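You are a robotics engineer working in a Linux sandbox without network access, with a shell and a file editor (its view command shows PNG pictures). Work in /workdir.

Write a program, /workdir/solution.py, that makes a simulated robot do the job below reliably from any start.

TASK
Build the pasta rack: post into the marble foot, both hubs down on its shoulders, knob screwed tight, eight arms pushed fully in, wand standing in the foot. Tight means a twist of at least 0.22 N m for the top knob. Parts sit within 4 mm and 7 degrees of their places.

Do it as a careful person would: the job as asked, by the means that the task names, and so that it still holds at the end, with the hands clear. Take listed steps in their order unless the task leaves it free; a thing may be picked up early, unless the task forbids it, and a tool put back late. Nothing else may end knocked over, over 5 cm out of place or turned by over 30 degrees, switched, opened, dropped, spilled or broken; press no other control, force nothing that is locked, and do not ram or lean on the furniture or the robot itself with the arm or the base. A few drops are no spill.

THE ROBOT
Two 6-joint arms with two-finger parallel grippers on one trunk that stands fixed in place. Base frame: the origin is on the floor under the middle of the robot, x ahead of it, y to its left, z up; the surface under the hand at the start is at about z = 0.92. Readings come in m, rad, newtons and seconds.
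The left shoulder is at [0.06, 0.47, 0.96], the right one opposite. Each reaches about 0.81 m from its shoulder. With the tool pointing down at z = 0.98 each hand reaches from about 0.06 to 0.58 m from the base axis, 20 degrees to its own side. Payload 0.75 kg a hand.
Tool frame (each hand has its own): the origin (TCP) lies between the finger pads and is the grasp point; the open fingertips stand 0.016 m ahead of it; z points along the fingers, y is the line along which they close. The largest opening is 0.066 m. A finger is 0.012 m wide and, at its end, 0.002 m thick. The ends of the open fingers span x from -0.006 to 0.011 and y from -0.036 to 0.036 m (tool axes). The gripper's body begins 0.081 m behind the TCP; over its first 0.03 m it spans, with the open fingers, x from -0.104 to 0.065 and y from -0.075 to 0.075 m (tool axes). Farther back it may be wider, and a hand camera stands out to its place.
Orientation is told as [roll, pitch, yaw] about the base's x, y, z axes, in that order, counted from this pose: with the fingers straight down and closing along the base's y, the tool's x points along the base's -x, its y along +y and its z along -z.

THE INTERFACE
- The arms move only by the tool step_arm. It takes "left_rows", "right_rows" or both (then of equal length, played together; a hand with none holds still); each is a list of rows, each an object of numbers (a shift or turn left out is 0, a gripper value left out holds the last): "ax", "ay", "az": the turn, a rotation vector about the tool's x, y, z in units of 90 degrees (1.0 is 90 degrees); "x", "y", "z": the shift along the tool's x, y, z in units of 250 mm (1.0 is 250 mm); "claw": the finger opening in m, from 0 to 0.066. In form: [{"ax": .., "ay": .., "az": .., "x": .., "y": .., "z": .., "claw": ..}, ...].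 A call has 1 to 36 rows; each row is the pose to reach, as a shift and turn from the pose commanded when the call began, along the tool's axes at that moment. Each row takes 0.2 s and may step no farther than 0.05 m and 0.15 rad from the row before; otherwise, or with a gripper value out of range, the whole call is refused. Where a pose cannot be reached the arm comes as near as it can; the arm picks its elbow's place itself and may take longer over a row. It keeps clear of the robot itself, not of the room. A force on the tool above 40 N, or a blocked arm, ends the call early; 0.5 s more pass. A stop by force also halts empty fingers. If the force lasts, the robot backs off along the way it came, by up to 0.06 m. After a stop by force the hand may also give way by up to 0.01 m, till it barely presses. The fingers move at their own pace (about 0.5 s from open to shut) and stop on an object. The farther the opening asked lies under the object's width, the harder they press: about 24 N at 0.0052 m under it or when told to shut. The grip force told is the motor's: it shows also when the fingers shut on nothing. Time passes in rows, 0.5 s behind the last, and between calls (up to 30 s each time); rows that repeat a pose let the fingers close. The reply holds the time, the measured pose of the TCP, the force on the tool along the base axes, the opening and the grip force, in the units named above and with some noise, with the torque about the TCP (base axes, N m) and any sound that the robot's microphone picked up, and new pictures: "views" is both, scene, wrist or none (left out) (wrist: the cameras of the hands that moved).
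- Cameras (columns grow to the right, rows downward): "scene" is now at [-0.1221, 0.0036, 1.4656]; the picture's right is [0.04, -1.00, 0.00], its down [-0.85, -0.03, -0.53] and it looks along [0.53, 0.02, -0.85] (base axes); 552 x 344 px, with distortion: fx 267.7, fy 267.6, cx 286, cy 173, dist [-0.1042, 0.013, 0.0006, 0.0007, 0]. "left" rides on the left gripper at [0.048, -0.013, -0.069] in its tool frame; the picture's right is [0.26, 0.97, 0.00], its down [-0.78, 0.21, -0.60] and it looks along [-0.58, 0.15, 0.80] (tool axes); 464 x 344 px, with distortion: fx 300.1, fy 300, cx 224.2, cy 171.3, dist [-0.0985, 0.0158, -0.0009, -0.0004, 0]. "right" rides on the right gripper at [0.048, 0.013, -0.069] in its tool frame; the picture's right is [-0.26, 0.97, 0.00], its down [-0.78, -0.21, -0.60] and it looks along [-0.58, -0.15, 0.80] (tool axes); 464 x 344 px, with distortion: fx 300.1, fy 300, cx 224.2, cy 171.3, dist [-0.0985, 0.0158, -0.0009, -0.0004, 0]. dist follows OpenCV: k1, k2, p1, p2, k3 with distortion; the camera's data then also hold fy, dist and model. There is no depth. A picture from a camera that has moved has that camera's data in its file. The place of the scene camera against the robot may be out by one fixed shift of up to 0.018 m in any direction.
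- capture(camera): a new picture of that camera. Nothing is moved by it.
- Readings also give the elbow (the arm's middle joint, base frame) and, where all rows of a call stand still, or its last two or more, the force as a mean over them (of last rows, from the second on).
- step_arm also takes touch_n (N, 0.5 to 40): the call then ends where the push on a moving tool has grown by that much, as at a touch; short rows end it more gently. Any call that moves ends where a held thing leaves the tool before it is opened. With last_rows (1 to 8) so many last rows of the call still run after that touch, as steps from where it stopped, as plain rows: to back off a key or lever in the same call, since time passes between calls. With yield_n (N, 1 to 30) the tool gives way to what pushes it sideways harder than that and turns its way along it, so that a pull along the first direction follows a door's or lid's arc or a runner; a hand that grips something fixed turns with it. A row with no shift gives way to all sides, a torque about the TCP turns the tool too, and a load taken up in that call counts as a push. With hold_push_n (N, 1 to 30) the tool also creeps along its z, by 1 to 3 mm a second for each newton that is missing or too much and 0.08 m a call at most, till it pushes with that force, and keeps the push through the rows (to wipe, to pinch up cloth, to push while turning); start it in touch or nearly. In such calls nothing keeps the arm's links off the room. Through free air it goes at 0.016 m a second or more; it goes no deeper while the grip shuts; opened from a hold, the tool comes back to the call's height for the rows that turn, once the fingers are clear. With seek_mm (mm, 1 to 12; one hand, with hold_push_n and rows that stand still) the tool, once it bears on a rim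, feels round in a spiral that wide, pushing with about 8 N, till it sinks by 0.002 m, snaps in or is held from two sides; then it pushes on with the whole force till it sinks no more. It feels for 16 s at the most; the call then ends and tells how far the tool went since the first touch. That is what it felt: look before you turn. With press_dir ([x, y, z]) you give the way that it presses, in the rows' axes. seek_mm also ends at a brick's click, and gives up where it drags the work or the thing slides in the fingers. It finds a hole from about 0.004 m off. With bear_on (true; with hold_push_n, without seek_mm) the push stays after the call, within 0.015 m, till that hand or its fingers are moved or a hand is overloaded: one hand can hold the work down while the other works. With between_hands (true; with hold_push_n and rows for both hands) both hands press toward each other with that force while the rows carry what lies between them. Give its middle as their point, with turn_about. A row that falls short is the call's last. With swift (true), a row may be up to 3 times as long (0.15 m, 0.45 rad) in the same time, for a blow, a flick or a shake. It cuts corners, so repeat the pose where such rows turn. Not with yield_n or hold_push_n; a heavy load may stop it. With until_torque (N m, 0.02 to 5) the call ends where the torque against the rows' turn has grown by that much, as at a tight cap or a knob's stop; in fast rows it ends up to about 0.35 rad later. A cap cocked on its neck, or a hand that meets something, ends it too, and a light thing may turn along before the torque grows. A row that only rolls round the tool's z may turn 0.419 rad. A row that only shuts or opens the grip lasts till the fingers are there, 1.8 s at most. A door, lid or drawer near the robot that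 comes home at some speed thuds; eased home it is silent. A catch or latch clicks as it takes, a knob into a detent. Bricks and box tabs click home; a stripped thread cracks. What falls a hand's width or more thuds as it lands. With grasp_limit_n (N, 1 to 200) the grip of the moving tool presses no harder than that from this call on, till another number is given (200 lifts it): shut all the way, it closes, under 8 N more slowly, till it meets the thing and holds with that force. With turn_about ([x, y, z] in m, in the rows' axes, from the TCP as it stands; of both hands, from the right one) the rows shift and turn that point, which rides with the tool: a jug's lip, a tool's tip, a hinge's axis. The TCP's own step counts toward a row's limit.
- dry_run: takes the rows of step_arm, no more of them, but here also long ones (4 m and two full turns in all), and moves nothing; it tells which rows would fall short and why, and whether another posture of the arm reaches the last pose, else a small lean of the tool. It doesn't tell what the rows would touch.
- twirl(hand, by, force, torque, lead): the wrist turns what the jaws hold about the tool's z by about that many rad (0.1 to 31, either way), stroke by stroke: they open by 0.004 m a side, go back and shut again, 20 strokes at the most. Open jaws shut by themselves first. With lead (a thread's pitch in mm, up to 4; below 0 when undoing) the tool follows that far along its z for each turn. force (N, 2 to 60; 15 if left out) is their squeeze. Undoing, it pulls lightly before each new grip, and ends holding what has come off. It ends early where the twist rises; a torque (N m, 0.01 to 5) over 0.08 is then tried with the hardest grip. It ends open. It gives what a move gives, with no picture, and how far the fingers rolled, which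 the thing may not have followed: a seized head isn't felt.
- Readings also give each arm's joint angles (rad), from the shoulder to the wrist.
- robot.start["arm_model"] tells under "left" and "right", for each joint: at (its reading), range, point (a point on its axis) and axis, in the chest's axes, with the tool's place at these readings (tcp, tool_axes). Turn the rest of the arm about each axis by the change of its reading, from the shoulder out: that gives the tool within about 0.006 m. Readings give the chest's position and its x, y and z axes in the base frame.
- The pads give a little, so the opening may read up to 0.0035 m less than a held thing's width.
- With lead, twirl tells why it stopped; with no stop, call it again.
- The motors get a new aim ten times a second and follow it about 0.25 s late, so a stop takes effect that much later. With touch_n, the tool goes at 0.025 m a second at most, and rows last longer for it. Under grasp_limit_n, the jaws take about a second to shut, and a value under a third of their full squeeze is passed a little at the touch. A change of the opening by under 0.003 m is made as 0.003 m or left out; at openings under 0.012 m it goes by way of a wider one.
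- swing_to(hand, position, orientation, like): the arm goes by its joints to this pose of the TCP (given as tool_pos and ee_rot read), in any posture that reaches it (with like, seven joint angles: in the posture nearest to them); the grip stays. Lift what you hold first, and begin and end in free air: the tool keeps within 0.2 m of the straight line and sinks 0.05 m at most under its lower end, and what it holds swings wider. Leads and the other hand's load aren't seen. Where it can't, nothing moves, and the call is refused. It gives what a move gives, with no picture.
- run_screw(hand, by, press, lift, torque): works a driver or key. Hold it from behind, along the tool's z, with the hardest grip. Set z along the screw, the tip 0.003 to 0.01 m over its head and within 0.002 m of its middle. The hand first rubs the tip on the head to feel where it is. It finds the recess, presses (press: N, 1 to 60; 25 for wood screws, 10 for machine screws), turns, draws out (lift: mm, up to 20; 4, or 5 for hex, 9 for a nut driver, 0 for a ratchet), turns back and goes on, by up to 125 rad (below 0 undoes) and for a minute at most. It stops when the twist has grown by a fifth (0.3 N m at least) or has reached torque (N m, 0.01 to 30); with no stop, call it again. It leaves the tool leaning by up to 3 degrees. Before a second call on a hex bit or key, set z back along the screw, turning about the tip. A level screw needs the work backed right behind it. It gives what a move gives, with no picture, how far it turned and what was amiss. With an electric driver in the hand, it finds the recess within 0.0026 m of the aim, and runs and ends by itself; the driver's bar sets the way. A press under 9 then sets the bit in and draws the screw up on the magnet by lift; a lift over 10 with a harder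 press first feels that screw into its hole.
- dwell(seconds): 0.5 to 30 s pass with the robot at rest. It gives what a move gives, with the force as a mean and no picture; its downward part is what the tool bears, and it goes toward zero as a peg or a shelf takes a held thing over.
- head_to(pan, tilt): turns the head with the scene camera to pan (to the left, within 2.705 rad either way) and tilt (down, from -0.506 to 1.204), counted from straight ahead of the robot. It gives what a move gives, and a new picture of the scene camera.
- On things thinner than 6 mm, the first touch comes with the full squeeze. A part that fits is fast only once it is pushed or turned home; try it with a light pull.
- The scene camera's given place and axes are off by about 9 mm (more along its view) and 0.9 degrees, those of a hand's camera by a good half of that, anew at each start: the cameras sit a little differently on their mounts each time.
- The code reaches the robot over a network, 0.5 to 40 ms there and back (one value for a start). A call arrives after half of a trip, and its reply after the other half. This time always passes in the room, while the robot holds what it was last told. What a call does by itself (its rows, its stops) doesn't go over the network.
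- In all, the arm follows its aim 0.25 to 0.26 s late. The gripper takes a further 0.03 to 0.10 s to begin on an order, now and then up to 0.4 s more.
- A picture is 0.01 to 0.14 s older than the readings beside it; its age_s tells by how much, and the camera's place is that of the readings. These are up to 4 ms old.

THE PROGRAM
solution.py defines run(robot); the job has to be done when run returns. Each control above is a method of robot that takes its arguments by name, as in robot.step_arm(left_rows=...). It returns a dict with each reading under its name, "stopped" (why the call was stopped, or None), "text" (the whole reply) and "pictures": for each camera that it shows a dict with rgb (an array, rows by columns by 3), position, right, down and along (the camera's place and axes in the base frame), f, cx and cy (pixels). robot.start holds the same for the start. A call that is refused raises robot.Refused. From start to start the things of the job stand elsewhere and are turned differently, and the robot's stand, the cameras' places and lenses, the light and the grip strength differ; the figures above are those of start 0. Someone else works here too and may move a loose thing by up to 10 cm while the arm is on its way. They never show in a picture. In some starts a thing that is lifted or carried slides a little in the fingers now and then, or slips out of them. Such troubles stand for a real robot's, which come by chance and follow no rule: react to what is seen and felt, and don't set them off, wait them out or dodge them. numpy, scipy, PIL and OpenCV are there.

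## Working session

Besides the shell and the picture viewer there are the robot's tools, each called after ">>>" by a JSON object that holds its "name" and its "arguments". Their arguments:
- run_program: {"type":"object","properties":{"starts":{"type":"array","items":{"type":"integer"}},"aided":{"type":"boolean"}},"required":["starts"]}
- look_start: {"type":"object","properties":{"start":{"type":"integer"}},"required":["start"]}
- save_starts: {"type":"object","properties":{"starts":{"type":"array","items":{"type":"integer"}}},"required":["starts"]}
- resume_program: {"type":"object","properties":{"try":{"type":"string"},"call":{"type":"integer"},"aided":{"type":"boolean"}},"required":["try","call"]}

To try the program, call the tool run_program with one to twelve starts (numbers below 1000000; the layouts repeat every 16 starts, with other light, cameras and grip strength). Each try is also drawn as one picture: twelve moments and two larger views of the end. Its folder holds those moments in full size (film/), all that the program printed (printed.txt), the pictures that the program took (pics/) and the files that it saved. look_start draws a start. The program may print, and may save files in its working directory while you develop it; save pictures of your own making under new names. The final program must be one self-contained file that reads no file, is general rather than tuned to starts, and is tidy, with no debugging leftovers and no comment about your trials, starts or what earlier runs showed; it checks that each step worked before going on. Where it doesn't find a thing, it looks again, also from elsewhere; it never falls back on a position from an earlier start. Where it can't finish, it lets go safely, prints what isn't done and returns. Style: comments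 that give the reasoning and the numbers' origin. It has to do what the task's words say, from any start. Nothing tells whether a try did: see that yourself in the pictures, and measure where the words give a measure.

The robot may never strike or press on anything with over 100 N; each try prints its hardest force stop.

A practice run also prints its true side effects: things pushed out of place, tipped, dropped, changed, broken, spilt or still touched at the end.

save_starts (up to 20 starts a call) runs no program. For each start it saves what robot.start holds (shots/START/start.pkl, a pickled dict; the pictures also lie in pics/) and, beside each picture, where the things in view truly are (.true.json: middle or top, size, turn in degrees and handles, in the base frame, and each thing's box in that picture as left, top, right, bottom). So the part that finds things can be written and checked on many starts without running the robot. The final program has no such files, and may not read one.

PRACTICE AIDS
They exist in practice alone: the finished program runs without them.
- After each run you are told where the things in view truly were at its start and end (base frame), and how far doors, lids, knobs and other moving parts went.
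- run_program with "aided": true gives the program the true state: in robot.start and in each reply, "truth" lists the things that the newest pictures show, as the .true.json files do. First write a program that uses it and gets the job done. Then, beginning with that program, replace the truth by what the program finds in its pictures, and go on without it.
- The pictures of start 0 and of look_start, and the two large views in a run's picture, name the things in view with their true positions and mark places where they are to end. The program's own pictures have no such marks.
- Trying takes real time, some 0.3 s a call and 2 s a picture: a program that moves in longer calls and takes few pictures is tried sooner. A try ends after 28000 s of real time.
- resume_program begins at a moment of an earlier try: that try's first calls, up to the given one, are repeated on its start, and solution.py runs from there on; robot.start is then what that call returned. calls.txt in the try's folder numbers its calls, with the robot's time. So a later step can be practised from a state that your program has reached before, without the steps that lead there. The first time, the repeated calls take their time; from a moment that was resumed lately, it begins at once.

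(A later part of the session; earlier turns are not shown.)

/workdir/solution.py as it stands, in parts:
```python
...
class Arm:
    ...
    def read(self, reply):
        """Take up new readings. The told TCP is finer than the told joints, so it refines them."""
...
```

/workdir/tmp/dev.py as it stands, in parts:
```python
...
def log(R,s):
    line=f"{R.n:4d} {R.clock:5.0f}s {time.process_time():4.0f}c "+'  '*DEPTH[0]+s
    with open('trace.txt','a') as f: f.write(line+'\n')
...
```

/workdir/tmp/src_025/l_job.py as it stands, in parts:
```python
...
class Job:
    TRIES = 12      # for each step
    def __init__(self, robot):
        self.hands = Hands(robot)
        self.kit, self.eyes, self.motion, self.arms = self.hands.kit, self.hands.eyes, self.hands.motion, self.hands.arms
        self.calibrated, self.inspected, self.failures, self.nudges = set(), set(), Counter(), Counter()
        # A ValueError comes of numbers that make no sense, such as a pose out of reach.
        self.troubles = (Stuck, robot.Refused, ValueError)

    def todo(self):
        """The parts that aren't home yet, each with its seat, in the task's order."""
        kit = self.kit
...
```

```bash
cd /workdir; cat tmp/dev.py | head -120; cat tmp/full.py; grep -h "ODD" runs/025_*/trace.txt | cut -c1-330 | head -20
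```

```text
DEBUG=None
import pickle, json, time, os, sys
np.set_printoptions(suppress=True, linewidth=190, precision=2)
CAL0 = {'left': ([0.5,-0.26,-0.02,-1.85,-3.1,-5.98], [-10.6,-2.65,0.1,0.53,0.31,0], [-1.9,0.4,-4.1,0.25,-0.7,-0.27]),
        'right': ([-1.57,0.02,0.21,4.73,-0.16,3.17], [0.6,-3.0,-1.1,0.32,-0.09,0], [0.8,0.5,0.4,0,0,0.09])}
U6 = np.array([MM]*3+[DEG]*3)
def known_cal(arm):
    o,b,m = CAL0[arm.name]; B = arm.belief
    B.fade(arm.offsets,0,np.eye(6)*(0.1*DEG)**2); B.fade(arm.base,0,np.diag(spread(0.5,0.05)**2)); B.fade(arm.mount,0,np.diag(spread(0.3,0.05)**2))
    B.mean[arm.offsets]=np.array(o)*DEG; B.mean[arm.base]=np.array(b)*U6; B.mean[arm.mount]=np.array(m)*U6
def true_pose(t):
    c=np.array(t['centre']); y=t['yaw']*DEG; n=t['name']
    if n=='rack post': return pose([c[0],c[1],0.933])@turn('z',y)@turn('y',np.pi/2)@pose((0,0,-0.164))
    if n=='rack arm': return pose([c[0],c[1],0.9405])@turn('z',y)@turn('y',np.pi/2)
    if n=='red wand': return pose([c[0],c[1],0.9405])@turn('z',y+np.pi/2)@turn('y',np.pi/2)
    if n=='notched rest': return pose([c[0],c[1],0.92])@turn('z',y+np.pi/2)
    if 'hub' in n: return pose([c[0],c[1],0.935])@turn('z',y)
    return pose([c[0],c[1],0.92])@turn('z',y)
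class Spy:
    """Counts calls and logs replies."""
    def __init__(s,robot,n=0): s.r=robot; s.start=robot.start; s.Refused=robot.Refused; s.n=n; s.pics=0; s.truth=[]; s.clock=robot.start['clock']
    def __getattr__(s,k):
        if k in('r','log','n'): raise AttributeError(k)
        f=getattr(s.r,k)
        def g(**kw):
            r=f(**kw); s.n+=1; s.pics+=k=='capture'; s.clock=r.get('clock',s.clock)
            if r.get('truth'):
                s.truth=r['truth']['things'] if isinstance(r['truth'],dict) else r['truth']
                if k in('capture','head_to'):
                    with open('truth.jsonl','a') as f_: f_.write(json.dumps([s.n,[[t.get(k_) for k_ in('name','centre','yaw','tilt')] for t in s.truth]])+'\n')
            if r.get('stopped') or 'ound' in r['text'] and 'round' not in r['text']: log(s,'REPLY '+r['text'][:300].replace('\n',' | '))
            return r
        return g
def draw(E,view,things,sc=2,crop=None):
    im=cv2.resize(view.raw[...,::-1],None,fx=sc,fy=sc,interpolation=cv2.INTER_CUBIC)
    view.pose, view.solids = E.viewpoint(view.eye)[0], E.solids(view.eye)
    for th in things:
        if th.missing: continue
        _,uv,n,_=view.marks(th.shape,inverse(view.pose)@th.pose(),view.screens(th),th is not getattr(view.eye,'fingers',None))
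        if not len(uv): continue
        off,g,_=view.edges(uv,n,2)
        for p,a,o,s in zip(uv,n,off,g):
            t=np.array([-a[1],a[0]]); A,B=[np.round((((p+e*t*1.0)+.5)*sc-.5)*16).astype(int) for e in(-1,1)]
            cv2.line(im,tuple(map(int,A)),tuple(map(int,B)),(0,255,0) if abs(o)<.7 and s>4 else (255,0,255),1,cv2.LINE_AA,4)
    return im
def tile(ims,out,cols):
    h=max(i.shape[0] for i in ims); w=max(i.shape[1] for i in ims); ims=[np.pad(i,((0,h-i.shape[0]),(0,w-i.shape[1]),(0,0))) for i in ims]
    ims+=[ims[0]*0]*(-len(ims)%cols); cv2.imwrite(out,np.vstack([np.hstack(ims[i:i+cols]) for i in range(0,len(ims),cols)]))
def shapes():
    return {'marble foot':foot_shape(),'rack post':post_shape(),'pale hub':hub_shape(21),'dark hub':hub_shape(14.2),'rack arm':rod_shape(),'red wand':wand_shape(),'top knob':knob_shape(),'notched rest':rest_shape()}
def truth_things(start=0):
    return json.load(open(f'/workdir/shots/{start}/pics/000_scene.true.json'))['things']
TRUE={'foot':'marble foot','post':'rack post','knob':'top knob','wand':'red wand','pale hub':'pale hub','dark hub':'dark hub','rest':'notched rest'}
def true_of(part,things):
    c=[true_pose(t) for t in things if t['name']==TRUE.get(part.name,'rack arm')]
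    if not c: return None
    return min(c,key=lambda T:norm(carry(T,part.middle)-part.centre())) if part.known else c[0]
def world(H, things, knocks=1):
    K=H.kit
    for p in K.parts:
        if p.parent is None: p.lay(true_of(p,things),knocks)
    return K
def save_state(J,tag):
    H=J.hands; objs=H.arms+H.things; ix=lambda p: None if p is None else objs.index(p); seats=[None]+list(H.kit.seats.values())+H.kit.holes
    st=dict(mean=H.belief.mean,cov=H.belief.cov,n=H.robot.n,things=[(t.name,ix(t.parent),t.anchor,t.play,[s is t.seat for s in seats].index(True),t.home,t.sought) for t in H.things],head=(H.eyes.head.anchor,H.eyes.head.play),
      arms=[{k:getattr(a,k) for k in('aim','claw','opening','held_width')} for a in H.arms],edges=[H.motion.edges[a] for a in H.arms],ways=[H.motion.ways[a] for a in H.arms],lenses=H.eyes.lenses,
      headroom=H.headroom,cal=[a in J.calibrated for a in H.arms],rng=H.random.bit_generator.state,q=[a.q for a in H.arms],width=[a.width for a in H.arms])
    pickle.dump(st,open(f'state_{tag}.pkl','wb'))
def load_state(J,path,offline=False):
    H=J.hands; st=pickle.load(open(path,'rb')); objs=H.arms+H.things; seats=[None]+list(H.kit.seats.values())+H.kit.holes
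    H.belief.mean,H.belief.cov=st['mean'],st['cov']; H.robot.n=st['n']; H.eyes.lenses=st['lenses']; H.headroom=st['headroom']; H.random.bit_generator.state=st['rng']
    for t,(n,p,a,pl,s,h,*so) in zip(H.things,st['things']):
        assert t.name==n; t.sought=so[0] if so else a is None; t.parent,t.anchor,t.play,t.seat,t.home=(None if p is None else objs[p]),a,pl,seats[s],h
    H.eyes.head.sought=False; H.eyes.head.anchor,H.eyes.head.play=st['head']; J.calibrated={a for a,c in zip(H.arms,st['cal']) if c}
    for a,d,e,w in zip(H.arms,st['arms'],st['edges'],st['ways']): a.__dict__.update(d); H.motion.edges[a]=e; H.motion.ways[a]=w
    if offline:
        for a,q,w in zip(H.arms,st['q'],st['width']): a.q,a.width=q,w; a.fingers.shape=fingers_shape(w)
def record_looks(H,sc=2):
    """Draws every look with the fitted edges."""
    E=H.eyes
    def capture(eye):
        E.view=Eyes.capture(E,eye); return E.view
    E.capture=capture
    def look(eye,wanted=(),*a,**k):
        r=Eyes.look(E,eye,wanted,*a,**k); im=draw(E,E.view,list(H.things)+([eye.fingers] if eye is not E.head else []),sc)
        cv2.putText(im,f"{H.robot.n} {eye.name} {[t.name for t in r]}/{len(wanted)}",(4,18),0,.6,(0,255,255),2); cv2.imwrite(f'look_{H.robot.n:04d}.jpg',im,[1,80]); return r
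    E.look=look
def mmdeg(t): return np.round(t/U6,1)
def short(x):
    if isinstance(x,(Thing,Arm)): return x.name
    if isinstance(x,Choice): return f'<{x.arm.name} w{x.grips.width*1e3:.0f} g{x.grip} s{x.score:.1f}>' if x.grips else '<>'
    if isinstance(x,Seat): return f'@{x.parent.name}:{heading((x.parent.pose()@x.local)[:3,2])/DEG:.0f}' if x.parent.known else '@?'
    if isinstance(x,(list,set,tuple)): return '['+' '.join(map(short,x))+']' if len(x)<9 else '[..]'
    if isinstance(x,(float,np.floating)): return f'{x*1e3:.1f}m' if abs(x)<0.13 else f'{x:.2f}'
    if isinstance(x,np.ndarray): return str(np.round(x,2)) if x.size<7 else '..'
    if isinstance(x,View): return 'view:'+x.eye.name
    return str(x) if isinstance(x,(int,bool,str,np.bool_,type(None))) else ''
LOG=[]; DEPTH=[0]; T0=time.time()
def log(R,s):
    line=f"{R.n:4d} {R.clock:5.0f}s {time.process_time():4.0f}c "+'  '*DEPTH[0]+s
    with open('trace.txt','a') as f: f.write(line+'\n')
def trace(R,cls,name,note=None,enter=True):
    f=getattr(cls,name) if cls else globals()[name]
    def g(*a,**k):
        args=' '.join(filter(None,map(short,a[1:])))
        if enter: log(R,f'{name} {args}')
        DEPTH[0]+=1
        try: r=f(*a,**k)
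        except Stuck as e:
            DEPTH[0]-=1; log(R,f'{name} !! {e}'); raise
        DEPTH[0]-=1
        if note or not enter: log(R,f'{name}{"" if enter else " "+args} -> {short(r)} {note(*a) if note else ""}')
        return r
    setattr(cls,name,g) if cls else globals().__setitem__(name,g)
def instrument(R,J,pictures=True):
    H=J.hands
    if pictures: record_looks(H,1.5)
    of=Job.fit
    def fit(s,part,seat):
        save_state(s,f'{R.n:04d}'); return of(s,part,seat)
def run(robot):
    dev_run(robot)
```

```bash
cd /workdir; python3 - <<'E'
p='tmp/dev.py'; s=open(p).read()
s=s.replace("""            if r.get('stopped') or""","""            for k_ in r:
                if k_.startswith(('left hand','right hand')): log(s,f'SHORT {k_}: {r[k_]} | '+str([r[h+'_joint angles'] for h in('left','right')]))
            if r.get('stopped') or""")
open(p,'w').write(s)
E
sed -n 120,175p tmp/dev.py | cut -c1-260; python3 - <<'E'
import re
p='/workdir/src/l_job.py'; s=open(p).read()
s=s.replace("    TRIES = 12      # for each step\n    def __init__","    TRIES = 12      # for each step\n\n    def __init__")
open(p,'w').write(s)
E
python3 build.py full; python3 -c "import ast;ast.parse(open('solution.py').read())"; cp -r src tmp/src_026
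```

```text
    of=Job.fit
    def fit(s,part,seat):
        save_state(s,f'{R.n:04d}'); return of(s,part,seat)
    Job.fit=fit
    err=lambda F,*a: f'err {mmdeg(F.error())} F{np.round(F.arm.force)}'
    oi=Job.inspect
    def inspect(s):
        save_state(s,f'{R.n:04d}'); return oi(s)
    Job.inspect=inspect
    for n in('fit','calibrate','tighten','push_again','inspect','finish','nudge'): trace(R,Job,n)
    trace(R,Job,'sits',lambda s,p,*a: f'{mmdeg(p.offset())}',False)
    for n in('take','hand_over','put_down','examine'): trace(R,Hands,n)
    trace(R,Hands,'survey',lambda s,e,p: f'{np.round(p.centre(),3)} z{np.round(p.pose()[:3,2],2)}'+vs_truth(R,p))
    oc=Plan.contrast
    def contrast(s,th,T):
        r=oc(s,th,T)
        if sys._getframe(1).f_code.co_name=='shows': log(R,f'contrast {r:.2f}'+vs_truth(R,th)); cv2.imwrite(f'look_{R.n:04d}.jpg',draw(H.eyes,s.view,H.things,1.5),[1,80])
        return r
    Plan.contrast=contrast
    ob=Hands.back_off
    def back_off(s,arm,room):
        n=R.n; g=s.space(arm).gaps(arm.q)[0]; ob(s,arm,room)
        if R.n!=n: log(R,f'backed off {arm.name} gap {g*1e3:.0f}')
    Hands.back_off=back_off
    trace(R,Hands,'grasp',lambda s,a,p,c: f'w{a.width*1e3:.1f} f{a.grip:.0f}',False)
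    trace(R,Hands,'fetch',None,False); trace(R,Hands,'watch',lambda s,a,t,o,p,*x: f'{s.eyes.doubt(s.eyes.doubt_between(t,o,p))*1e3:.2f}',False)
    of_=find
    def find_(e,v,p,stray=False):
        fallen=stray; r=of_(e,v,p,fallen); log(R,f'find {v.eye.name} {p.name} {fallen} -> {r} '+(f'{np.round(p.centre(),3)} z{np.round(p.pose()[:3,2],2)}'+vs_truth(R,p) if r else ''))
        if fallen: cv2.imwrite(f'look_{R.n:04d}.jpg',draw(e,v,e.things,1.5),[1,80])
        return r
    globals()['find']=find_
    ofh=find_in_hand
    def fih(e,v,p):
        l0=p.local(); r=ofh(e,v,p); log(R,f'find_in_hand {p.name} -> {r} {mmdeg(twist_between(inverse(l0),inverse(p.local())))}'); return r
    globals()['find_in_hand']=fih
    trace(R,Eyes,'look',lambda *a: LASTFIT.pop() if LASTFIT else '',False)
    for n in('stage','enter','push_home'): trace(R,Fitting,n,err)
    for n in('creep','line_up','height_in_picture'): trace(R,Fitting,n,err,False)
    trace(R,Screwing,'stroke',lambda s,*a: f'n{len(s.angles)} {s.arm.name}',False)
    om,ol=Eyes.match,Eyes.look; fits=[]
    def match(s,view,thing,knocks=0,guessed=None):
        r=om(s,view,thing,knocks,guessed)
        if r[0]: fits.append((thing,f'{thing.name}{"*"+str(knocks) if knocks else ""}:{r[0].quality:.2f}/{r[0].count}/{r[0].surprise:.0f}'))
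        return r
    def look(s,eye,wanted=(),*a,**k):
        fits.clear(); r=ol(s,eye,wanted,*a,**k); log(R,'     '+' '.join(x for t,x in fits if t in wanted or t.name=='fingers')+''.join(vs_truth(R,t) for t in wanted)); return r
    Eyes.match,Eyes.look=match,look
    oe=Eyes.learn; olo=Thing.loosen; ome=Eyes.measure
    def measure(s,view,thing,knocks=0,guessed=None):
        ks=[]; Thing.loosen=lambda t,k:(ks.append(k),olo(t,k))
        try: r=ome(s,view,thing,knocks,guessed)
        finally: Thing.loosen=olo
        if ks and ks[0] and not guessed: fits.append((thing if knocks else view.eye.fingers,f'K{ks[0]}({thing.name})'))
        return r
    Eyes.measure=measure
```

>>> {"name": "run_program", "arguments": {"starts": [54,58,64,65,66,67,68,69,70,71,72,73], "aided": true}}

```text
start 54: the program ran to its end; ended at 2528 s after 1373 calls; force stops 0; side effects: none; picture: runs/026_start54/film.png
truly, at the start (base frame, m): marble foot middle [0.42, 0.0, 0.937], turned 86.0 degrees; rack post middle [0.3, 0.23, 0.933], turned 91.0 degrees; pale hub middle [0.432, 0.473, 0.935], turned 110.0 degrees; dark hub middle [0.394, 0.289, 0.935], turned -40.0 degrees; rack arm middle [0.392, -0.179, 0.941], turned 1.0 degrees; rack arm middle [0.393, -0.212, 0.941], turned 1.0 degrees; rack arm middle [0.394, -0.245, 0.941], turned 1.0 degrees; rack arm middle [0.394, -0.278, 0.941], turned 1.0 degrees; rack arm middle [0.395, -0.311, 0.941], turned 1.0 degrees; rack arm middle [0.396, -0.344, 0.941], turned 1.0 degrees; rack arm middle [0.397, -0.377, 0.941], turned 1.0 degrees; rack arm middle [0.397, -0.41, 0.941], turned 1.0 degrees; red wand middle [0.39, -0.443, 0.941], turned -89.0 degrees; top knob middle [0.459, 0.386, 0.939],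 turned 163.0 degrees; notched rest middle [0.395, -0.312, 0.93], turned -89.0 degrees; water jug middle [0.62, -0.32, 1.0], turned -90.0 degrees
truly, at the end (base frame, m): marble foot middle [0.42, 0.0, 0.937], turned 86.0 degrees; rack post middle [0.42, 0.0, 1.091], turned 86.0 degrees; pale hub middle [0.42, 0.0, 1.162], turned 85.0 degrees; dark hub middle [0.42, 0.0, 1.227], turned -50.0 degrees; rack arm middle [0.484, 0.053, 1.224], turned -140.0 degrees; rack arm middle [0.43, 0.083, 1.159], turned 83.0 degrees; rack arm middle [0.366, 0.064, 1.223], turned 130.0 degrees; rack arm middle [0.474, -0.062, 1.224], turned -49.0 degrees; rack arm middle [0.337, 0.009, 1.158], turned -6.0 degrees; rack arm middle [0.414, -0.082, 1.159], turned -94.0 degrees; rack arm middle [0.356, -0.052, 1.224], turned 39.0 degrees; red wand middle [0.475, 0.048, 1.008], turned 104.0 degrees; top knob middle [0.42, 0.0, 1.261], turned 43.0 degrees; notched rest middle [0.395, -0.31, 0.93], turned -89.0 degrees; tumbler middle [0.58, -0.46, 0.968], turned 176.0 degrees; cup middle [0.584, -0.59, 0.957], turned 180.0 degrees
truly, parts that move: kitchen scale tare button slides from 0 (shut) to 2 (open) mm: -0 at the start, -0 to -0 on the way, -0 at the end; peninsula top drawer slides from 0 (shut) to 395 (open) mm: 0 at the start, 0 to 0 on the way, 0 at the end; peninsula second drawer slides from 0 (shut) to 395 (open) mm: 0 at the start, 0 to 0 on the way, 0 at the end
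The knob held against 0.53 N m.
calls 1373 pictures 237 sim 2528s cpu 225s wall 3458s

start 58: the program ran to its end; ended at 2336 s after 1277 calls; force stops 0; side effects: none; picture: runs/026_start58/film.png
truly, at the start (base frame, m): marble foot middle [0.434, -0.026, 0.937], turned 2.0 degrees; rack post middle [0.312, 0.305, 0.933], turned 96.0 degrees; pale hub middle [0.44, 0.281, 0.935], turned 150.0 degrees; dark hub middle [0.422, 0.17, 0.935], turned 117.0 degrees; rack arm middle [0.44, -0.198, 0.941], turned -13.0 degrees; rack arm middle [0.432, -0.23, 0.941], turned -13.0 degrees; rack arm middle [0.425, -0.262, 0.941], turned -13.0 degrees; rack arm middle [0.417, -0.294, 0.941], turned -13.0 degrees; rack arm middle [0.409, -0.326, 0.941], turned -13.0 degrees; rack arm middle [0.402, -0.358, 0.941], turned -13.0 degrees; rack arm middle [0.394, -0.39, 0.941], turned -13.0 degrees; rack arm middle [0.387, -0.423, 0.941], turned -13.0 degrees; red wand middle [0.372, -0.453, 0.941], turned -103.0 degrees; top knob middle [0.496, 0.421, 0.939], turned 4.0 degrees; notched rest middle [0.409, -0.327, 0.93], turned -103.0 degrees; water jug middle [0.62, -0.32, 1.0], turned -90.0 degrees
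truly, at the end (base frame, m): marble foot middle [0.434, -0.026, 0.937], turned 2.0 degrees; rack post middle [0.434, -0.026, 1.091], turned 92.0 degrees; pale hub middle [0.434, -0.026, 1.162], turned -88.0 degrees; dark hub middle [0.434, -0.026, 1.227], turned 137.0 degrees; rack arm middle [0.491, 0.033, 1.224], turned -134.0 degrees; rack arm middle [0.431, 0.057, 1.159], turned -88.0 degrees; rack arm middle [0.494, -0.083, 1.224], turned -44.0 degrees; rack arm middle [0.373, 0.03, 1.224], turned -44.0 degrees; rack arm middle [0.436, -0.109, 1.159], turned 92.0 degrees; rack arm middle [0.35, -0.03, 1.158], turned -178.0 degrees; rack arm middle [0.377, -0.087, 1.224], turned 47.0 degrees; red wand middle [0.488, -0.076, 1.008], turned -80.0 degrees; top knob middle [0.434, -0.026, 1.261], turned -121.0 degrees; notched rest middle [0.41, -0.326, 0.93], turned -103.0 degrees; tumbler middle [0.58, -0.46, 0.968], turned 176.0 degrees; teapot lid middle [0.156, -0.83, 1.049], turned -180.0 degrees
truly, parts that move: kitchen scale tare button slides from 0 (shut) to 2 (open) mm: -0 at the start, -0 to -0 on the way, -0 at the end; peninsula top drawer slides from 0 (shut) to 395 (open) mm: 0 at the start, 0 to 0 on the way, 0 at the end
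The knob held against 0.38 N m.
calls 1277 pictures 217 sim 2336s cpu 199s wall 3136s

start 64: the program ran to its end; ended at 2145 s after 1191 calls; force stops 0; side effects: none; picture: runs/026_start64/film.png
truly, at the start (base frame, m): marble foot middle [0.381, 0.0, 0.937], turned 16.0 degrees; rack post middle [0.311, 0.324, 0.933], turned 93.0 degrees; pale hub middle [0.433, 0.272, 0.935], turned 66.0 degrees; dark hub middle [0.415, 0.155, 0.935], turned -67.0 degrees; rack arm middle [0.354, -0.142, 0.941], turned 12.0 degrees; rack arm middle [0.36, -0.175, 0.941], turned 12.0 degrees; rack arm middle [0.367, -0.207, 0.941], turned 12.0 degrees; rack arm middle [0.373, -0.239, 0.941], turned 12.0 degrees; rack arm middle [0.38, -0.272, 0.941], turned 12.0 degrees; rack arm middle [0.387, -0.304, 0.941], turned 12.0 degrees; rack arm middle [0.393, -0.336, 0.941], turned 12.0 degrees; rack arm middle [0.4, -0.369, 0.941], turned 12.0 degrees; red wand middle [0.399, -0.402, 0.941], turned -78.0 degrees; top knob middle [0.378, 0.397, 0.939], turned 126.0 degrees; notched rest middle [0.38, -0.273, 0.93], turned -78.0 degrees; water jug middle [0.62, -0.32, 1.0], turned -90.0 degrees
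truly, at the end (base frame, m): marble foot middle [0.381, 0.0, 0.937], turned 16.0 degrees; rack post middle [0.381, 0.0, 1.091], turned 106.0 degrees; pale hub middle [0.382, 0.001, 1.162], turned -164.0 degrees; dark hub middle [0.381, 0.0, 1.227], turned -120.0 degrees; rack arm middle [0.424, 0.071, 1.223], turned -121.0 degrees; rack arm middle [0.462, 0.023, 1.158], turned 15.0 degrees; rack arm middle [0.359, 0.08, 1.159], turned -75.0 degrees; rack arm middle [0.453, -0.04, 1.224], turned -29.0 degrees; rack arm middle [0.309, 0.041, 1.224], turned -29.0 degrees; rack arm middle [0.405, -0.079, 1.158], turned 106.0 degrees; rack arm middle [0.303, -0.025, 1.158], turned -162.0 degrees; rack arm middle [0.339, -0.072, 1.224], turned 60.0 degrees; red wand middle [0.445, -0.035, 1.008], turned 23.0 degrees; top knob middle [0.381, 0.0, 1.261], turned -16.0 degrees; notched rest middle [0.38, -0.272, 0.93], turned -78.0 degrees; tumbler middle [0.58, -0.46, 0.968], turned 176.0 degrees
truly, parts that move: kitchen scale tare button slides from 0 (shut) to 2 (open) mm: -0 at the start, -0 to -0 on the way, -0 at the end; peninsula top drawer slides from 0 (shut) to 395 (open) mm: 0 at the start, 0 to 0 on the way, 0 at the end
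The knob held against 0.55 N m.
Setback: the rod 4 has turned in the fingers.
Setback: no free way for the left arm.
calls 1191 pictures 205 sim 2145s cpu 197s wall 2983s

start 65: the program ran to its end; ended at 3026 s after 1690 calls; force stops 0; side effects: none; picture: runs/026_start65/film.png
truly, at the start (base frame, m): marble foot middle [0.426, -0.01, 0.937], turned 66.0 degrees; rack post middle [0.329, 0.286, 0.933], turned 88.0 degrees; pale hub middle [0.415, 0.229, 0.935], turned 22.0 degrees; dark hub middle [0.429, 0.347, 0.935], turned 53.0 degrees; rack arm middle [0.386, -0.184, 0.941], turned -2.0 degrees; rack arm middle [0.385, -0.217, 0.941], turned -2.0 degrees; rack arm middle [0.383, -0.25, 0.941], turned -2.0 degrees; rack arm middle [0.382, -0.283, 0.941], turned -2.0 degrees; rack arm middle [0.381, -0.316, 0.941], turned -2.0 degrees; rack arm middle [0.38, -0.349, 0.941], turned -2.0 degrees; rack arm middle [0.378, -0.382, 0.941], turned -2.0 degrees; rack arm middle [0.377, -0.415, 0.941], turned -2.0 degrees; red wand middle [0.368, -0.447, 0.941], turned -92.0 degrees; top knob middle [0.487, 0.132, 0.939], turned -75.0 degrees; notched rest middle [0.381, -0.317, 0.93], turned -92.0 degrees; water jug middle [0.62, -0.32, 1.0], turned -90.0 degrees
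truly, at the end (base frame, m): marble foot middle [0.426, -0.01, 0.937], turned 66.0 degrees; rack post middle [0.426, -0.009, 1.091], turned 156.0 degrees; pale hub middle [0.425, -0.009, 1.162], turned -114.0 degrees; dark hub middle [0.425, -0.01, 1.227], turned -70.0 degrees; rack arm middle [0.459, 0.066, 1.16], turned -114.0 degrees; rack arm middle [0.504, 0.018, 1.223], turned -161.0 degrees; rack arm middle [0.398, 0.069, 1.224], turned -71.0 degrees; rack arm middle [0.501, -0.043, 1.159], turned -24.0 degrees; rack arm middle [0.349, 0.024, 1.159], turned -23.0 degrees; rack arm middle [0.454, -0.087, 1.224], turned 110.0 degrees; rack arm middle [0.347, -0.037, 1.224], turned -161.0 degrees; rack arm middle [0.392, -0.085, 1.159], turned 66.0 degrees; red wand middle [0.494, 0.017, 1.008], turned 75.0 degrees; top knob middle [0.426, -0.009, 1.261], turned -127.0 degrees; notched rest middle [0.381, -0.315, 0.93], turned -92.0 degrees; tumbler middle [0.58, -0.46, 0.968], turned 176.0 degrees
truly, parts that move: kitchen scale tare button slides from 0 (shut) to 2 (open) mm: -0 at the start, -0 to -0 on the way, -0 at the end; peninsula top drawer slides from 0 (shut) to 395 (open) mm: 0 at the start, 0 to 0 on the way, 0 at the end
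The knob held against 0.38 N m.
Setback: the left arm was stopped: out of reach.
Setback: neither hand can get at the rod 2.
Setback: neither hand can get at the rod 2.
Setback: the rod 1 has come out a little.
Setback: the rod 1 stands proud of its seat.
Setback: the rod 1 stands proud of its seat.
Setback: the rod 1 has turned in the fingers.
calls 1690 pictures 312 sim 3026s cpu 313s wall 4167s

start 66: the program ran to its end; ended at 2490 s after 1339 calls; force stops 0; side effects: none; picture: runs/026_start66/film.png
truly, at the start (base frame, m): marble foot middle [0.43, -0.031, 0.937], turned -97.0 degrees; rack post middle [0.34, 0.305, 0.933], turned 91.0 degrees; pale hub middle [0.534, 0.288, 0.935], turned 118.0 degrees; dark hub middle [0.453, 0.123, 0.935], turned -26.0 degrees; rack arm middle [0.44, -0.158, 0.941], turned 5.0 degrees; rack arm middle [0.443, -0.191, 0.941], turned 5.0 degrees; rack arm middle [0.445, -0.224, 0.941], turned 5.0 degrees; rack arm middle [0.448, -0.257, 0.941], turned 5.0 degrees; rack arm middle [0.451, -0.29, 0.941], turned 5.0 degrees; rack arm middle [0.453, -0.323, 0.941], turned 5.0 degrees; rack arm middle [0.456, -0.356, 0.941], turned 5.0 degrees; rack arm middle [0.459, -0.388, 0.941], turned 5.0 degrees; red wand middle [0.454, -0.422, 0.941], turned -85.0 degrees; top knob middle [0.4, 0.45, 0.939], turned -165.0 degrees; notched rest middle [0.451, -0.291, 0.93], turned -85.0 degrees; water jug middle [0.67, -0.32, 1.0], turned -90.0 degrees
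truly, at the end (base frame, m): marble foot middle [0.43, -0.031, 0.937], turned -97.0 degrees; rack post middle [0.43, -0.031, 1.091], turned 83.0 degrees; pale hub middle [0.43, -0.031, 1.162], turned -7.0 degrees; dark hub middle [0.43, -0.031, 1.227], turned -142.0 degrees; rack arm middle [0.496, 0.017, 1.224], turned -144.0 degrees; rack arm middle [0.439, 0.052, 1.159], turned -96.0 degrees; rack arm middle [0.513, -0.039, 1.159], turned 174.0 degrees; rack arm middle [0.379, 0.034, 1.224], turned -52.0 degrees; rack arm middle [0.481, -0.096, 1.224], turned -52.0 degrees; rack arm middle [0.348, -0.022, 1.158], turned -6.0 degrees; rack arm middle [0.422, -0.113, 1.159], turned 84.0 degrees; rack arm middle [0.364, -0.082, 1.224], turned 38.0 degrees; red wand middle [0.371, -0.077, 1.008], turned 48.0 degrees; top knob middle [0.43, -0.031, 1.261], turned 52.0 degrees; notched rest middle [0.451, -0.289, 0.93], turned -85.0 degrees; teapot lid middle [0.206, -0.83, 1.049], turned 180.0 degrees
truly, parts that move: kitchen scale tare button slides from 0 (shut) to 2 (open) mm: -0 at the start, -0 to -0 on the way, -0 at the end; tin cupboard left door turns from 0 (shut) to 92 (open) degrees: 0 at the start, 0 to 0 on the way, 0 at the end; peninsula top drawer slides from 0 (shut) to 395 (open) mm: 0 at the start, 0 to 0 on the way, 0 at the end
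The knob held against 0.39 N m.
calls 1339 pictures 223 sim 2490s cpu 221s wall 3365s

start 67: the program ran to its end; ended at 2378 s after 1351 calls; force stops 0; side effects: none; picture: runs/026_start67/film.png
truly, at the start (base frame, m): marble foot middle [0.398, -0.013, 0.937], turned 94.0 degrees; rack post middle [0.297, 0.311, 0.933], turned 93.0 degrees; pale hub middle [0.384, 0.218, 0.935], turned -87.0 degrees; dark hub middle [0.488, 0.145, 0.935], turned -85.0 degrees; rack arm middle [0.327, -0.145, 0.941], turned 14.0 degrees; rack arm middle [0.335, -0.177, 0.941], turned 14.0 degrees; rack arm middle [0.343, -0.209, 0.941], turned 14.0 degrees; rack arm middle [0.351, -0.241, 0.941], turned 14.0 degrees; rack arm middle [0.358, -0.273, 0.941], turned 14.0 degrees; rack arm middle [0.366, -0.305, 0.941], turned 14.0 degrees; rack arm middle [0.374, -0.337, 0.941], turned 14.0 degrees; rack arm middle [0.382, -0.369, 0.941], turned 14.0 degrees; red wand middle [0.383, -0.403, 0.941], turned -76.0 degrees; top knob middle [0.407, 0.318, 0.939], turned -77.0 degrees; notched rest middle [0.359, -0.274, 0.93], turned -76.0 degrees; tumbler middle [0.58, -0.46, 0.968], turned 176.0 degrees
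truly, at the end (base frame, m): marble foot middle [0.398, -0.013, 0.937], turned 94.0 degrees; rack post middle [0.398, -0.013, 1.091], turned 94.0 degrees; pale hub middle [0.398, -0.012, 1.162], turned -176.0 degrees; dark hub middle [0.398, -0.013, 1.227], turned 48.0 degrees; rack arm middle [0.455, 0.048, 1.224], turned 47.0 degrees; rack arm middle [0.481, -0.007, 1.158], turned -176.0 degrees; rack arm middle [0.392, 0.07, 1.159], turned -86.0 degrees; rack arm middle [0.46, -0.068, 1.223], turned -41.0 degrees; rack arm middle [0.338, 0.044, 1.224], turned -44.0 degrees; rack arm middle [0.403, -0.095, 1.158], turned 94.0 degrees; rack arm middle [0.315, -0.018, 1.159], turned -176.0 degrees; rack arm middle [0.342, -0.073, 1.225], turned -133.0 degrees; red wand middle [0.447, 0.043, 1.008], turned -57.0 degrees; top knob middle [0.398, -0.013, 1.261], turned 153.0 degrees; notched rest middle [0.358, -0.273, 0.93], turned -76.0 degrees; tumbler middle [0.58, -0.46, 0.968], turned 176.0 degrees
truly, parts that move: kitchen scale tare button slides from 0 (shut) to 2 (open) mm: -0 at the start, -0 to -0 on the way, -0 at the end; peninsula top drawer slides from 0 (shut) to 395 (open) mm: 0 at the start, 0 to 0 on the way, 0 at the end
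Setback: the post has moved.
Setback: the post has moved.
Setback: the post has moved.
The knob held against 0.43 N m.
calls 1351 pictures 210 sim 2378s cpu 203s wall 3217s

start 68: the program ran to its end; ended at 2514 s after 1315 calls; force stops 0; side effects: none; picture: runs/026_start68/film.png
truly, at the start (base frame, m): marble foot middle [0.379, 0.002, 0.937], turned 97.0 degrees; rack post middle [0.319, 0.319, 0.933], turned 85.0 degrees; pale hub middle [0.486, 0.302, 0.935], turned 163.0 degrees; dark hub middle [0.482, 0.173, 0.935], turned -100.0 degrees; rack arm middle [0.38, -0.155, 0.941], turned 7.0 degrees; rack arm middle [0.384, -0.188, 0.941], turned 7.0 degrees; rack arm middle [0.388, -0.22, 0.941], turned 7.0 degrees; rack arm middle [0.392, -0.253, 0.941], turned 7.0 degrees; rack arm middle [0.396, -0.286, 0.941], turned 7.0 degrees; rack arm middle [0.4, -0.319, 0.941], turned 7.0 degrees; rack arm middle [0.405, -0.351, 0.941], turned 7.0 degrees; rack arm middle [0.409, -0.384, 0.941], turned 7.0 degrees; red wand middle [0.405, -0.418, 0.941], turned -83.0 degrees; top knob middle [0.43, 0.398, 0.939], turned -128.0 degrees; notched rest middle [0.396, -0.287, 0.93], turned -83.0 degrees; water jug middle [0.62, -0.32, 1.0], turned -90.0 degrees
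truly, at the end (base frame, m): marble foot middle [0.379, 0.002, 0.937], turned 97.0 degrees; rack post middle [0.38, 0.002, 1.091], turned 98.0 degrees; pale hub middle [0.38, 0.002, 1.162], turned 99.0 degrees; dark hub middle [0.38, 0.003, 1.227], turned -127.0 degrees; rack arm middle [0.429, 0.07, 1.224], turned -126.0 degrees; rack arm middle [0.462, 0.014, 1.159], turned -172.0 degrees; rack arm middle [0.37, 0.084, 1.159], turned -84.0 degrees; rack arm middle [0.446, -0.047, 1.224], turned -37.0 degrees; rack arm middle [0.314, 0.053, 1.224], turned 142.0 degrees; rack arm middle [0.392, -0.08, 1.159], turned 98.0 degrees; rack arm middle [0.298, -0.01, 1.159], turned -172.0 degrees; rack arm middle [0.33, -0.064, 1.224], turned 53.0 degrees; red wand middle [0.424, 0.06, 1.008], turned 41.0 degrees; top knob middle [0.38, 0.002, 1.261], turned 126.0 degrees; notched rest middle [0.396, -0.285, 0.93], turned -83.0 degrees; tumbler middle [0.58, -0.46, 0.968], turned 176.0 degrees
truly, parts that move: kitchen scale tare button slides from 0 (shut) to 2 (open) mm: -0 at the start, -0 to -0 on the way, -0 at the end; peninsula top drawer slides from 0 (shut) to 395 (open) mm: 0 at the start, 0 to 0 on the way, 0 at the end
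The knob held against 0.49 N m.
Setback: the wand has turned in the fingers.
calls 1315 pictures 224 sim 2514s cpu 217s wall 3376s

start 69: the program ran to its end; ended at 2312 s after 1303 calls; force stops 0; side effects: none; picture: runs/026_start69/film.png
truly, at the start (base frame, m): marble foot middle [0.403, 0.007, 0.937], turned -155.0 degrees; rack post middle [0.289, 0.315, 0.933], turned 88.0 degrees; pale hub middle [0.473, 0.335, 0.935], turned 13.0 degrees; dark hub middle [0.383, 0.193, 0.935], turned 69.0 degrees; rack arm middle [0.419, -0.201, 0.941], turned -5.0 degrees; rack arm middle [0.416, -0.234, 0.941], turned -5.0 degrees; rack arm middle [0.413, -0.267, 0.941], turned -5.0 degrees; rack arm middle [0.41, -0.3, 0.941], turned -5.0 degrees; rack arm middle [0.407, -0.333, 0.941], turned -5.0 degrees; rack arm middle [0.404, -0.366, 0.941], turned -5.0 degrees; rack arm middle [0.402, -0.398, 0.941], turned -5.0 degrees; rack arm middle [0.399, -0.431, 0.941], turned -5.0 degrees; red wand middle [0.388, -0.463, 0.941], turned -95.0 degrees; top knob middle [0.476, 0.436, 0.939], turned -114.0 degrees; notched rest middle [0.407, -0.334, 0.93], turned -95.0 degrees; water jug middle [0.62, -0.32, 1.0], turned -90.0 degrees
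truly, at the end (base frame, m): marble foot middle [0.403, 0.007, 0.937], turned -155.0 degrees; rack post middle [0.403, 0.007, 1.091], turned 115.0 degrees; pale hub middle [0.403, 0.007, 1.162], turned -155.0 degrees; dark hub middle [0.403, 0.008, 1.227], turned -21.0 degrees; rack arm middle [0.479, 0.042, 1.159], turned -155.0 degrees; rack arm middle [0.431, 0.086, 1.224], turned 71.0 degrees; rack arm middle [0.48, -0.022, 1.224], turned -21.0 degrees; rack arm middle [0.367, 0.082, 1.159], turned 116.0 degrees; rack arm middle [0.439, -0.068, 1.159], turned 116.0 degrees; rack arm middle [0.326, 0.037, 1.224], turned -21.0 degrees; rack arm middle [0.374, -0.07, 1.223], turned 69.0 degrees; rack arm middle [0.329, -0.029, 1.159], turned -154.0 degrees; red wand middle [0.334, 0.033, 1.008], turned -103.0 degrees; top knob middle [0.403, 0.007, 1.261], turned 165.0 degrees; notched rest middle [0.407, -0.334, 0.93], turned -95.0 degrees; tumbler middle [0.58, -0.46, 0.968], turned 176.0 degrees
truly, parts that move: kitchen scale tare button slides from 0 (shut) to 2 (open) mm: -0 at the start, -0 to -0 on the way, -0 at the end; nutcracker lever turns from -4 (shut) to 100 (open) degrees: 100 at the start, 100 to 100 on the way, 100 at the end; peninsula top drawer slides from 0 (shut) to 395 (open) mm: 0 at the start, 0 to 0 on the way, 0 at the end
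The knob held against 0.42 N m.
calls 1303 pictures 225 sim 2312s cpu 209s wall 3255s

start 70: the program ran to its end; ended at 2545 s after 1443 calls; force stops 0; side effects: none; picture: runs/026_start70/film.png
truly, at the start (base frame, m): marble foot middle [0.42, 0.0, 0.937], turned 86.0 degrees; rack post middle [0.3, 0.23, 0.933], turned 91.0 degrees; pale hub middle [0.432, 0.473, 0.935], turned 110.0 degrees; dark hub middle [0.394, 0.289, 0.935], turned -40.0 degrees; rack arm middle [0.392, -0.179, 0.941], turned 1.0 degrees; rack arm middle [0.393, -0.212, 0.941], turned 1.0 degrees; rack arm middle [0.394, -0.245, 0.941], turned 1.0 degrees; rack arm middle [0.395, -0.278, 0.941], turned 1.0 degrees; rack arm middle [0.395, -0.311, 0.941], turned 1.0 degrees; rack arm middle [0.396, -0.344, 0.941], turned 1.0 degrees; rack arm middle [0.397, -0.377, 0.941], turned 1.0 degrees; rack arm middle [0.397, -0.41, 0.941], turned 1.0 degrees; red wand middle [0.391, -0.443, 0.941], turned -89.0 degrees; top knob middle [0.459, 0.386, 0.939], turned 163.0 degrees; notched rest middle [0.395, -0.312, 0.93], turned -89.0 degrees; water jug middle [0.62, -0.32, 1.0], turned -90.0 degrees
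truly, at the end (base frame, m): marble foot middle [0.42, 0.0, 0.937], turned 86.0 degrees; rack post middle [0.42, 0.0, 1.091], turned 86.0 degrees; pale hub middle [0.42, 0.001, 1.162], turned 85.0 degrees; dark hub middle [0.42, 0.0, 1.227], turned 130.0 degrees; rack arm middle [0.484, 0.053, 1.224], turned -141.0 degrees; rack arm middle [0.426, 0.083, 1.159], turned -95.0 degrees; rack arm middle [0.367, 0.064, 1.224], turned 129.0 degrees; rack arm middle [0.473, -0.063, 1.224], turned -50.0 degrees; rack arm middle [0.337, 0.007, 1.158], turned -4.0 degrees; rack arm middle [0.412, -0.082, 1.16], turned -96.0 degrees; rack arm middle [0.356, -0.053, 1.224], turned 40.0 degrees; red wand middle [0.475, 0.048, 1.008], turned 43.0 degrees; top knob middle [0.42, 0.0, 1.261], turned 139.0 degrees; notched rest middle [0.395, -0.312, 0.93], turned -89.0 degrees; tumbler middle [0.58, -0.46, 0.968], turned 176.0 degrees; cup middle [0.584, -0.59, 0.957], turned 180.0 degrees
truly, parts that move: kitchen scale tare button slides from 0 (shut) to 2 (open) mm: -0 at the start, -0 to -0 on the way, -0 at the end; peninsula top drawer slides from 0 (shut) to 395 (open) mm: 0 at the start, 0 to 0 on the way, 0 at the end; peninsula second drawer slides from 0 (shut) to 395 (open) mm: 0 at the start, 0 to 0 on the way, 0 at the end
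Setback: the left arm was stopped: stopped in row 6 (left hand): the held thing left the tool; the commanded p
The knob held against 0.48 N m.
calls 1443 pictures 226 sim 2545s cpu 226s wall 3441s

start 71: the program ran to its end; ended at 2725 s after 1515 calls; force stops 0; side effects: none; picture: runs/026_start71/film.png
truly, at the start (base frame, m): marble foot middle [0.366, -0.008, 0.937], turned 102.0 degrees; rack post middle [0.296, 0.309, 0.933], turned 88.0 degrees; pale hub middle [0.387, 0.203, 0.935], turned -54.0 degrees; dark hub middle [0.491, 0.185, 0.935], turned -177.0 degrees; rack arm middle [0.386, -0.183, 0.941], turned -10.0 degrees; rack arm middle [0.381, -0.216, 0.941], turned -10.0 degrees; rack arm middle [0.375, -0.248, 0.941], turned -10.0 degrees; rack arm middle [0.37, -0.281, 0.941], turned -10.0 degrees; rack arm middle [0.364, -0.313, 0.941], turned -10.0 degrees; rack arm middle [0.359, -0.346, 0.941], turned -10.0 degrees; rack arm middle [0.353, -0.379, 0.941], turned -10.0 degrees; rack arm middle [0.348, -0.411, 0.941], turned -10.0 degrees; red wand middle [0.335, -0.442, 0.941], turned -100.0 degrees; top knob middle [0.494, 0.308, 0.939], turned -173.0 degrees; notched rest middle [0.364, -0.315, 0.93], turned -100.0 degrees; water jug middle [0.62, -0.32, 1.0], turned -90.0 degrees
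truly, at the end (base frame, m): marble foot middle [0.366, -0.008, 0.937], turned 102.0 degrees; rack post middle [0.366, -0.008, 1.091], turned 102.0 degrees; pale hub middle [0.366, -0.008, 1.162], turned -167.0 degrees; dark hub middle [0.366, -0.008, 1.227], turned 57.0 degrees; rack arm middle [0.411, 0.062, 1.223], turned -123.0 degrees; rack arm middle [0.447, 0.01, 1.159], turned -167.0 degrees; rack arm middle [0.351, 0.073, 1.159], turned -80.0 degrees; rack arm middle [0.434, -0.057, 1.223], turned -37.0 degrees; rack arm middle [0.295, 0.035, 1.224], turned -31.0 degrees; rack arm middle [0.385, -0.089, 1.159], turned 103.0 degrees; rack arm middle [0.286, -0.027, 1.159], turned -166.0 degrees; rack arm middle [0.319, -0.076, 1.224], turned 55.0 degrees; red wand middle [0.406, 0.053, 1.008], turned 1.0 degrees; top knob middle [0.366, -0.008, 1.261], turned 76.0 degrees; notched rest middle [0.364, -0.314, 0.93], turned -100.0 degrees; teapot lid middle [0.156, -0.83, 1.049], turned -180.0 degrees
truly, parts that move: kitchen scale tare button slides from 0 (shut) to 2 (open) mm: -0 at the start, -0 to -0 on the way, -0 at the end; peninsula top drawer slides from 0 (shut) to 395 (open) mm: 0 at the start, 0 to 0 on the way, 0 at the end; peninsula second drawer slides from 0 (shut) to 395 (open) mm: 0 at the start, 0 to 0 on the way, 0 at the end
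Setback: the pale hub is not where it was.
The knob held against 0.39 N m.
Setback: the right arm was stopped: out of reach.
calls 1515 pictures 265 sim 2725s cpu 245s wall 3587s

start 72: the program ran to its end; ended at 2271 s after 1258 calls; force stops 0; side effects: none; picture: runs/026_start72/film.png
truly, at the start (base frame, m): marble foot middle [0.403, 0.011, 0.937], turned -69.0 degrees; rack post middle [0.302, 0.287, 0.933], turned 91.0 degrees; pale hub middle [0.432, 0.311, 0.935], turned -174.0 degrees; dark hub middle [0.385, 0.193, 0.935], turned -180.0 degrees; rack arm middle [0.444, -0.143, 0.941], turned -2.0 degrees; rack arm middle [0.443, -0.176, 0.941], turned -2.0 degrees; rack arm middle [0.441, -0.209, 0.941], turned -2.0 degrees; rack arm middle [0.44, -0.242, 0.941], turned -2.0 degrees; rack arm middle [0.439, -0.275, 0.941], turned -2.0 degrees; rack arm middle [0.437, -0.308, 0.941], turned -2.0 degrees; rack arm middle [0.436, -0.341, 0.941], turned -2.0 degrees; rack arm middle [0.435, -0.374, 0.941], turned -2.0 degrees; red wand middle [0.426, -0.406, 0.941], turned -92.0 degrees; top knob middle [0.434, 0.397, 0.939], turned -131.0 degrees; notched rest middle [0.439, -0.276, 0.93], turned -92.0 degrees; water jug middle [0.62, -0.32, 1.0], turned -90.0 degrees
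truly, at the end (base frame, m): marble foot middle [0.403, 0.011, 0.937], turned -69.0 degrees; rack post middle [0.403, 0.011, 1.091], turned 111.0 degrees; pale hub middle [0.403, 0.011, 1.162], turned -70.0 degrees; dark hub middle [0.403, 0.011, 1.227], turned -24.0 degrees; rack arm middle [0.437, 0.087, 1.224], turned -114.0 degrees; rack arm middle [0.481, 0.04, 1.158], turned -160.0 degrees; rack arm middle [0.374, 0.089, 1.159], turned 111.0 degrees; rack arm middle [0.479, -0.021, 1.223], turned -22.0 degrees; rack arm middle [0.328, 0.046, 1.223], turned -25.0 degrees; rack arm middle [0.433, -0.066, 1.16], turned 112.0 degrees; rack arm middle [0.325, -0.018, 1.159], turned 21.0 degrees; rack arm middle [0.368, -0.064, 1.224], turned 65.0 degrees; red wand middle [0.373, -0.056, 1.008], turned 53.0 degrees; top knob middle [0.403, 0.011, 1.261], turned -140.0 degrees; notched rest middle [0.439, -0.275, 0.93], turned -93.0 degrees; teapot lid middle [0.156, -0.83, 1.049], turned 180.0 degrees
truly, parts that move: kitchen scale tare button slides from 0 (shut) to 2 (open) mm: -0 at the start, -0 to -0 on the way, -0 at the end; nutcracker lever turns from -4 (shut) to 100 (open) degrees: 100 at the start, 100 to 100 on the way, 100 at the end; peninsula top drawer slides from 0 (shut) to 395 (open) mm: 0 at the start, 0 to 0 on the way, 0 at the end
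Setback: the knob is not where it was.
The knob held against 0.39 N m.
calls 1258 pictures 209 sim 2271s cpu 194s wall 2992s

start 73: the program ran to its end; ended at 2273 s after 1259 calls; force stops 0; side effects: none; picture: runs/026_start73/film.png
truly, at the start (base frame, m): marble foot middle [0.415, -0.002, 0.937], turned -157.0 degrees; rack post middle [0.296, 0.293, 0.933], turned 94.0 degrees; pale hub middle [0.471, 0.302, 0.935], turned 33.0 degrees; dark hub middle [0.39, 0.179, 0.935], turned 103.0 degrees; rack arm middle [0.363, -0.167, 0.941], turned -3.0 degrees; rack arm middle [0.361, -0.2, 0.941], turned -3.0 degrees; rack arm middle [0.359, -0.233, 0.941], turned -3.0 degrees; rack arm middle [0.358, -0.265, 0.941], turned -3.0 degrees; rack arm middle [0.356, -0.298, 0.941], turned -3.0 degrees; rack arm middle [0.354, -0.331, 0.941], turned -3.0 degrees; rack arm middle [0.352, -0.364, 0.941], turned -3.0 degrees; rack arm middle [0.351, -0.397, 0.941], turned -3.0 degrees; red wand middle [0.341, -0.43, 0.941], turned -93.0 degrees; top knob middle [0.4, 0.41, 0.939], turned 114.0 degrees; notched rest middle [0.356, -0.3, 0.93], turned -93.0 degrees; water jug middle [0.62, -0.32, 1.0], turned -90.0 degrees
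truly, at the end (base frame, m): marble foot middle [0.415, -0.002, 0.937], turned -157.0 degrees; rack post middle [0.414, -0.002, 1.091], turned 113.0 degrees; pale hub middle [0.415, -0.002, 1.162], turned -68.0 degrees; dark hub middle [0.414, -0.002, 1.227], turned -112.0 degrees; rack arm middle [0.446, 0.074, 1.225], turned -113.0 degrees; rack arm middle [0.383, 0.075, 1.159], turned -68.0 degrees; rack arm middle [0.492, -0.032, 1.224], turned -21.0 degrees; rack arm middle [0.443, -0.08, 1.159], turned -70.0 degrees; rack arm middle [0.338, 0.028, 1.224], turned -22.0 degrees; rack arm middle [0.383, -0.08, 1.224], turned 68.0 degrees; rack arm middle [0.338, -0.033, 1.159], turned -158.0 degrees; red wand middle [0.347, 0.026, 1.008], turned -62.0 degrees; top knob middle [0.414, -0.002, 1.261], turned -24.0 degrees; notched rest middle [0.356, -0.299, 0.93], turned -93.0 degrees; tumbler middle [0.58, -0.46, 0.968], turned 176.0 degrees; teapot middle [0.16, -0.83, 0.979], turned 180.0 degrees
truly, parts that move: kitchen scale tare button slides from 0 (shut) to 2 (open) mm: -0 at the start, -0 to -0 on the way, -0 at the end; peninsula top drawer slides from 0 (shut) to 395 (open) mm: 0 at the start, 0 to 0 on the way, 0 at the end
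The knob held against 0.33 N m.
calls 1259 pictures 220 sim 2273s cpu 207s wall 3123s
```

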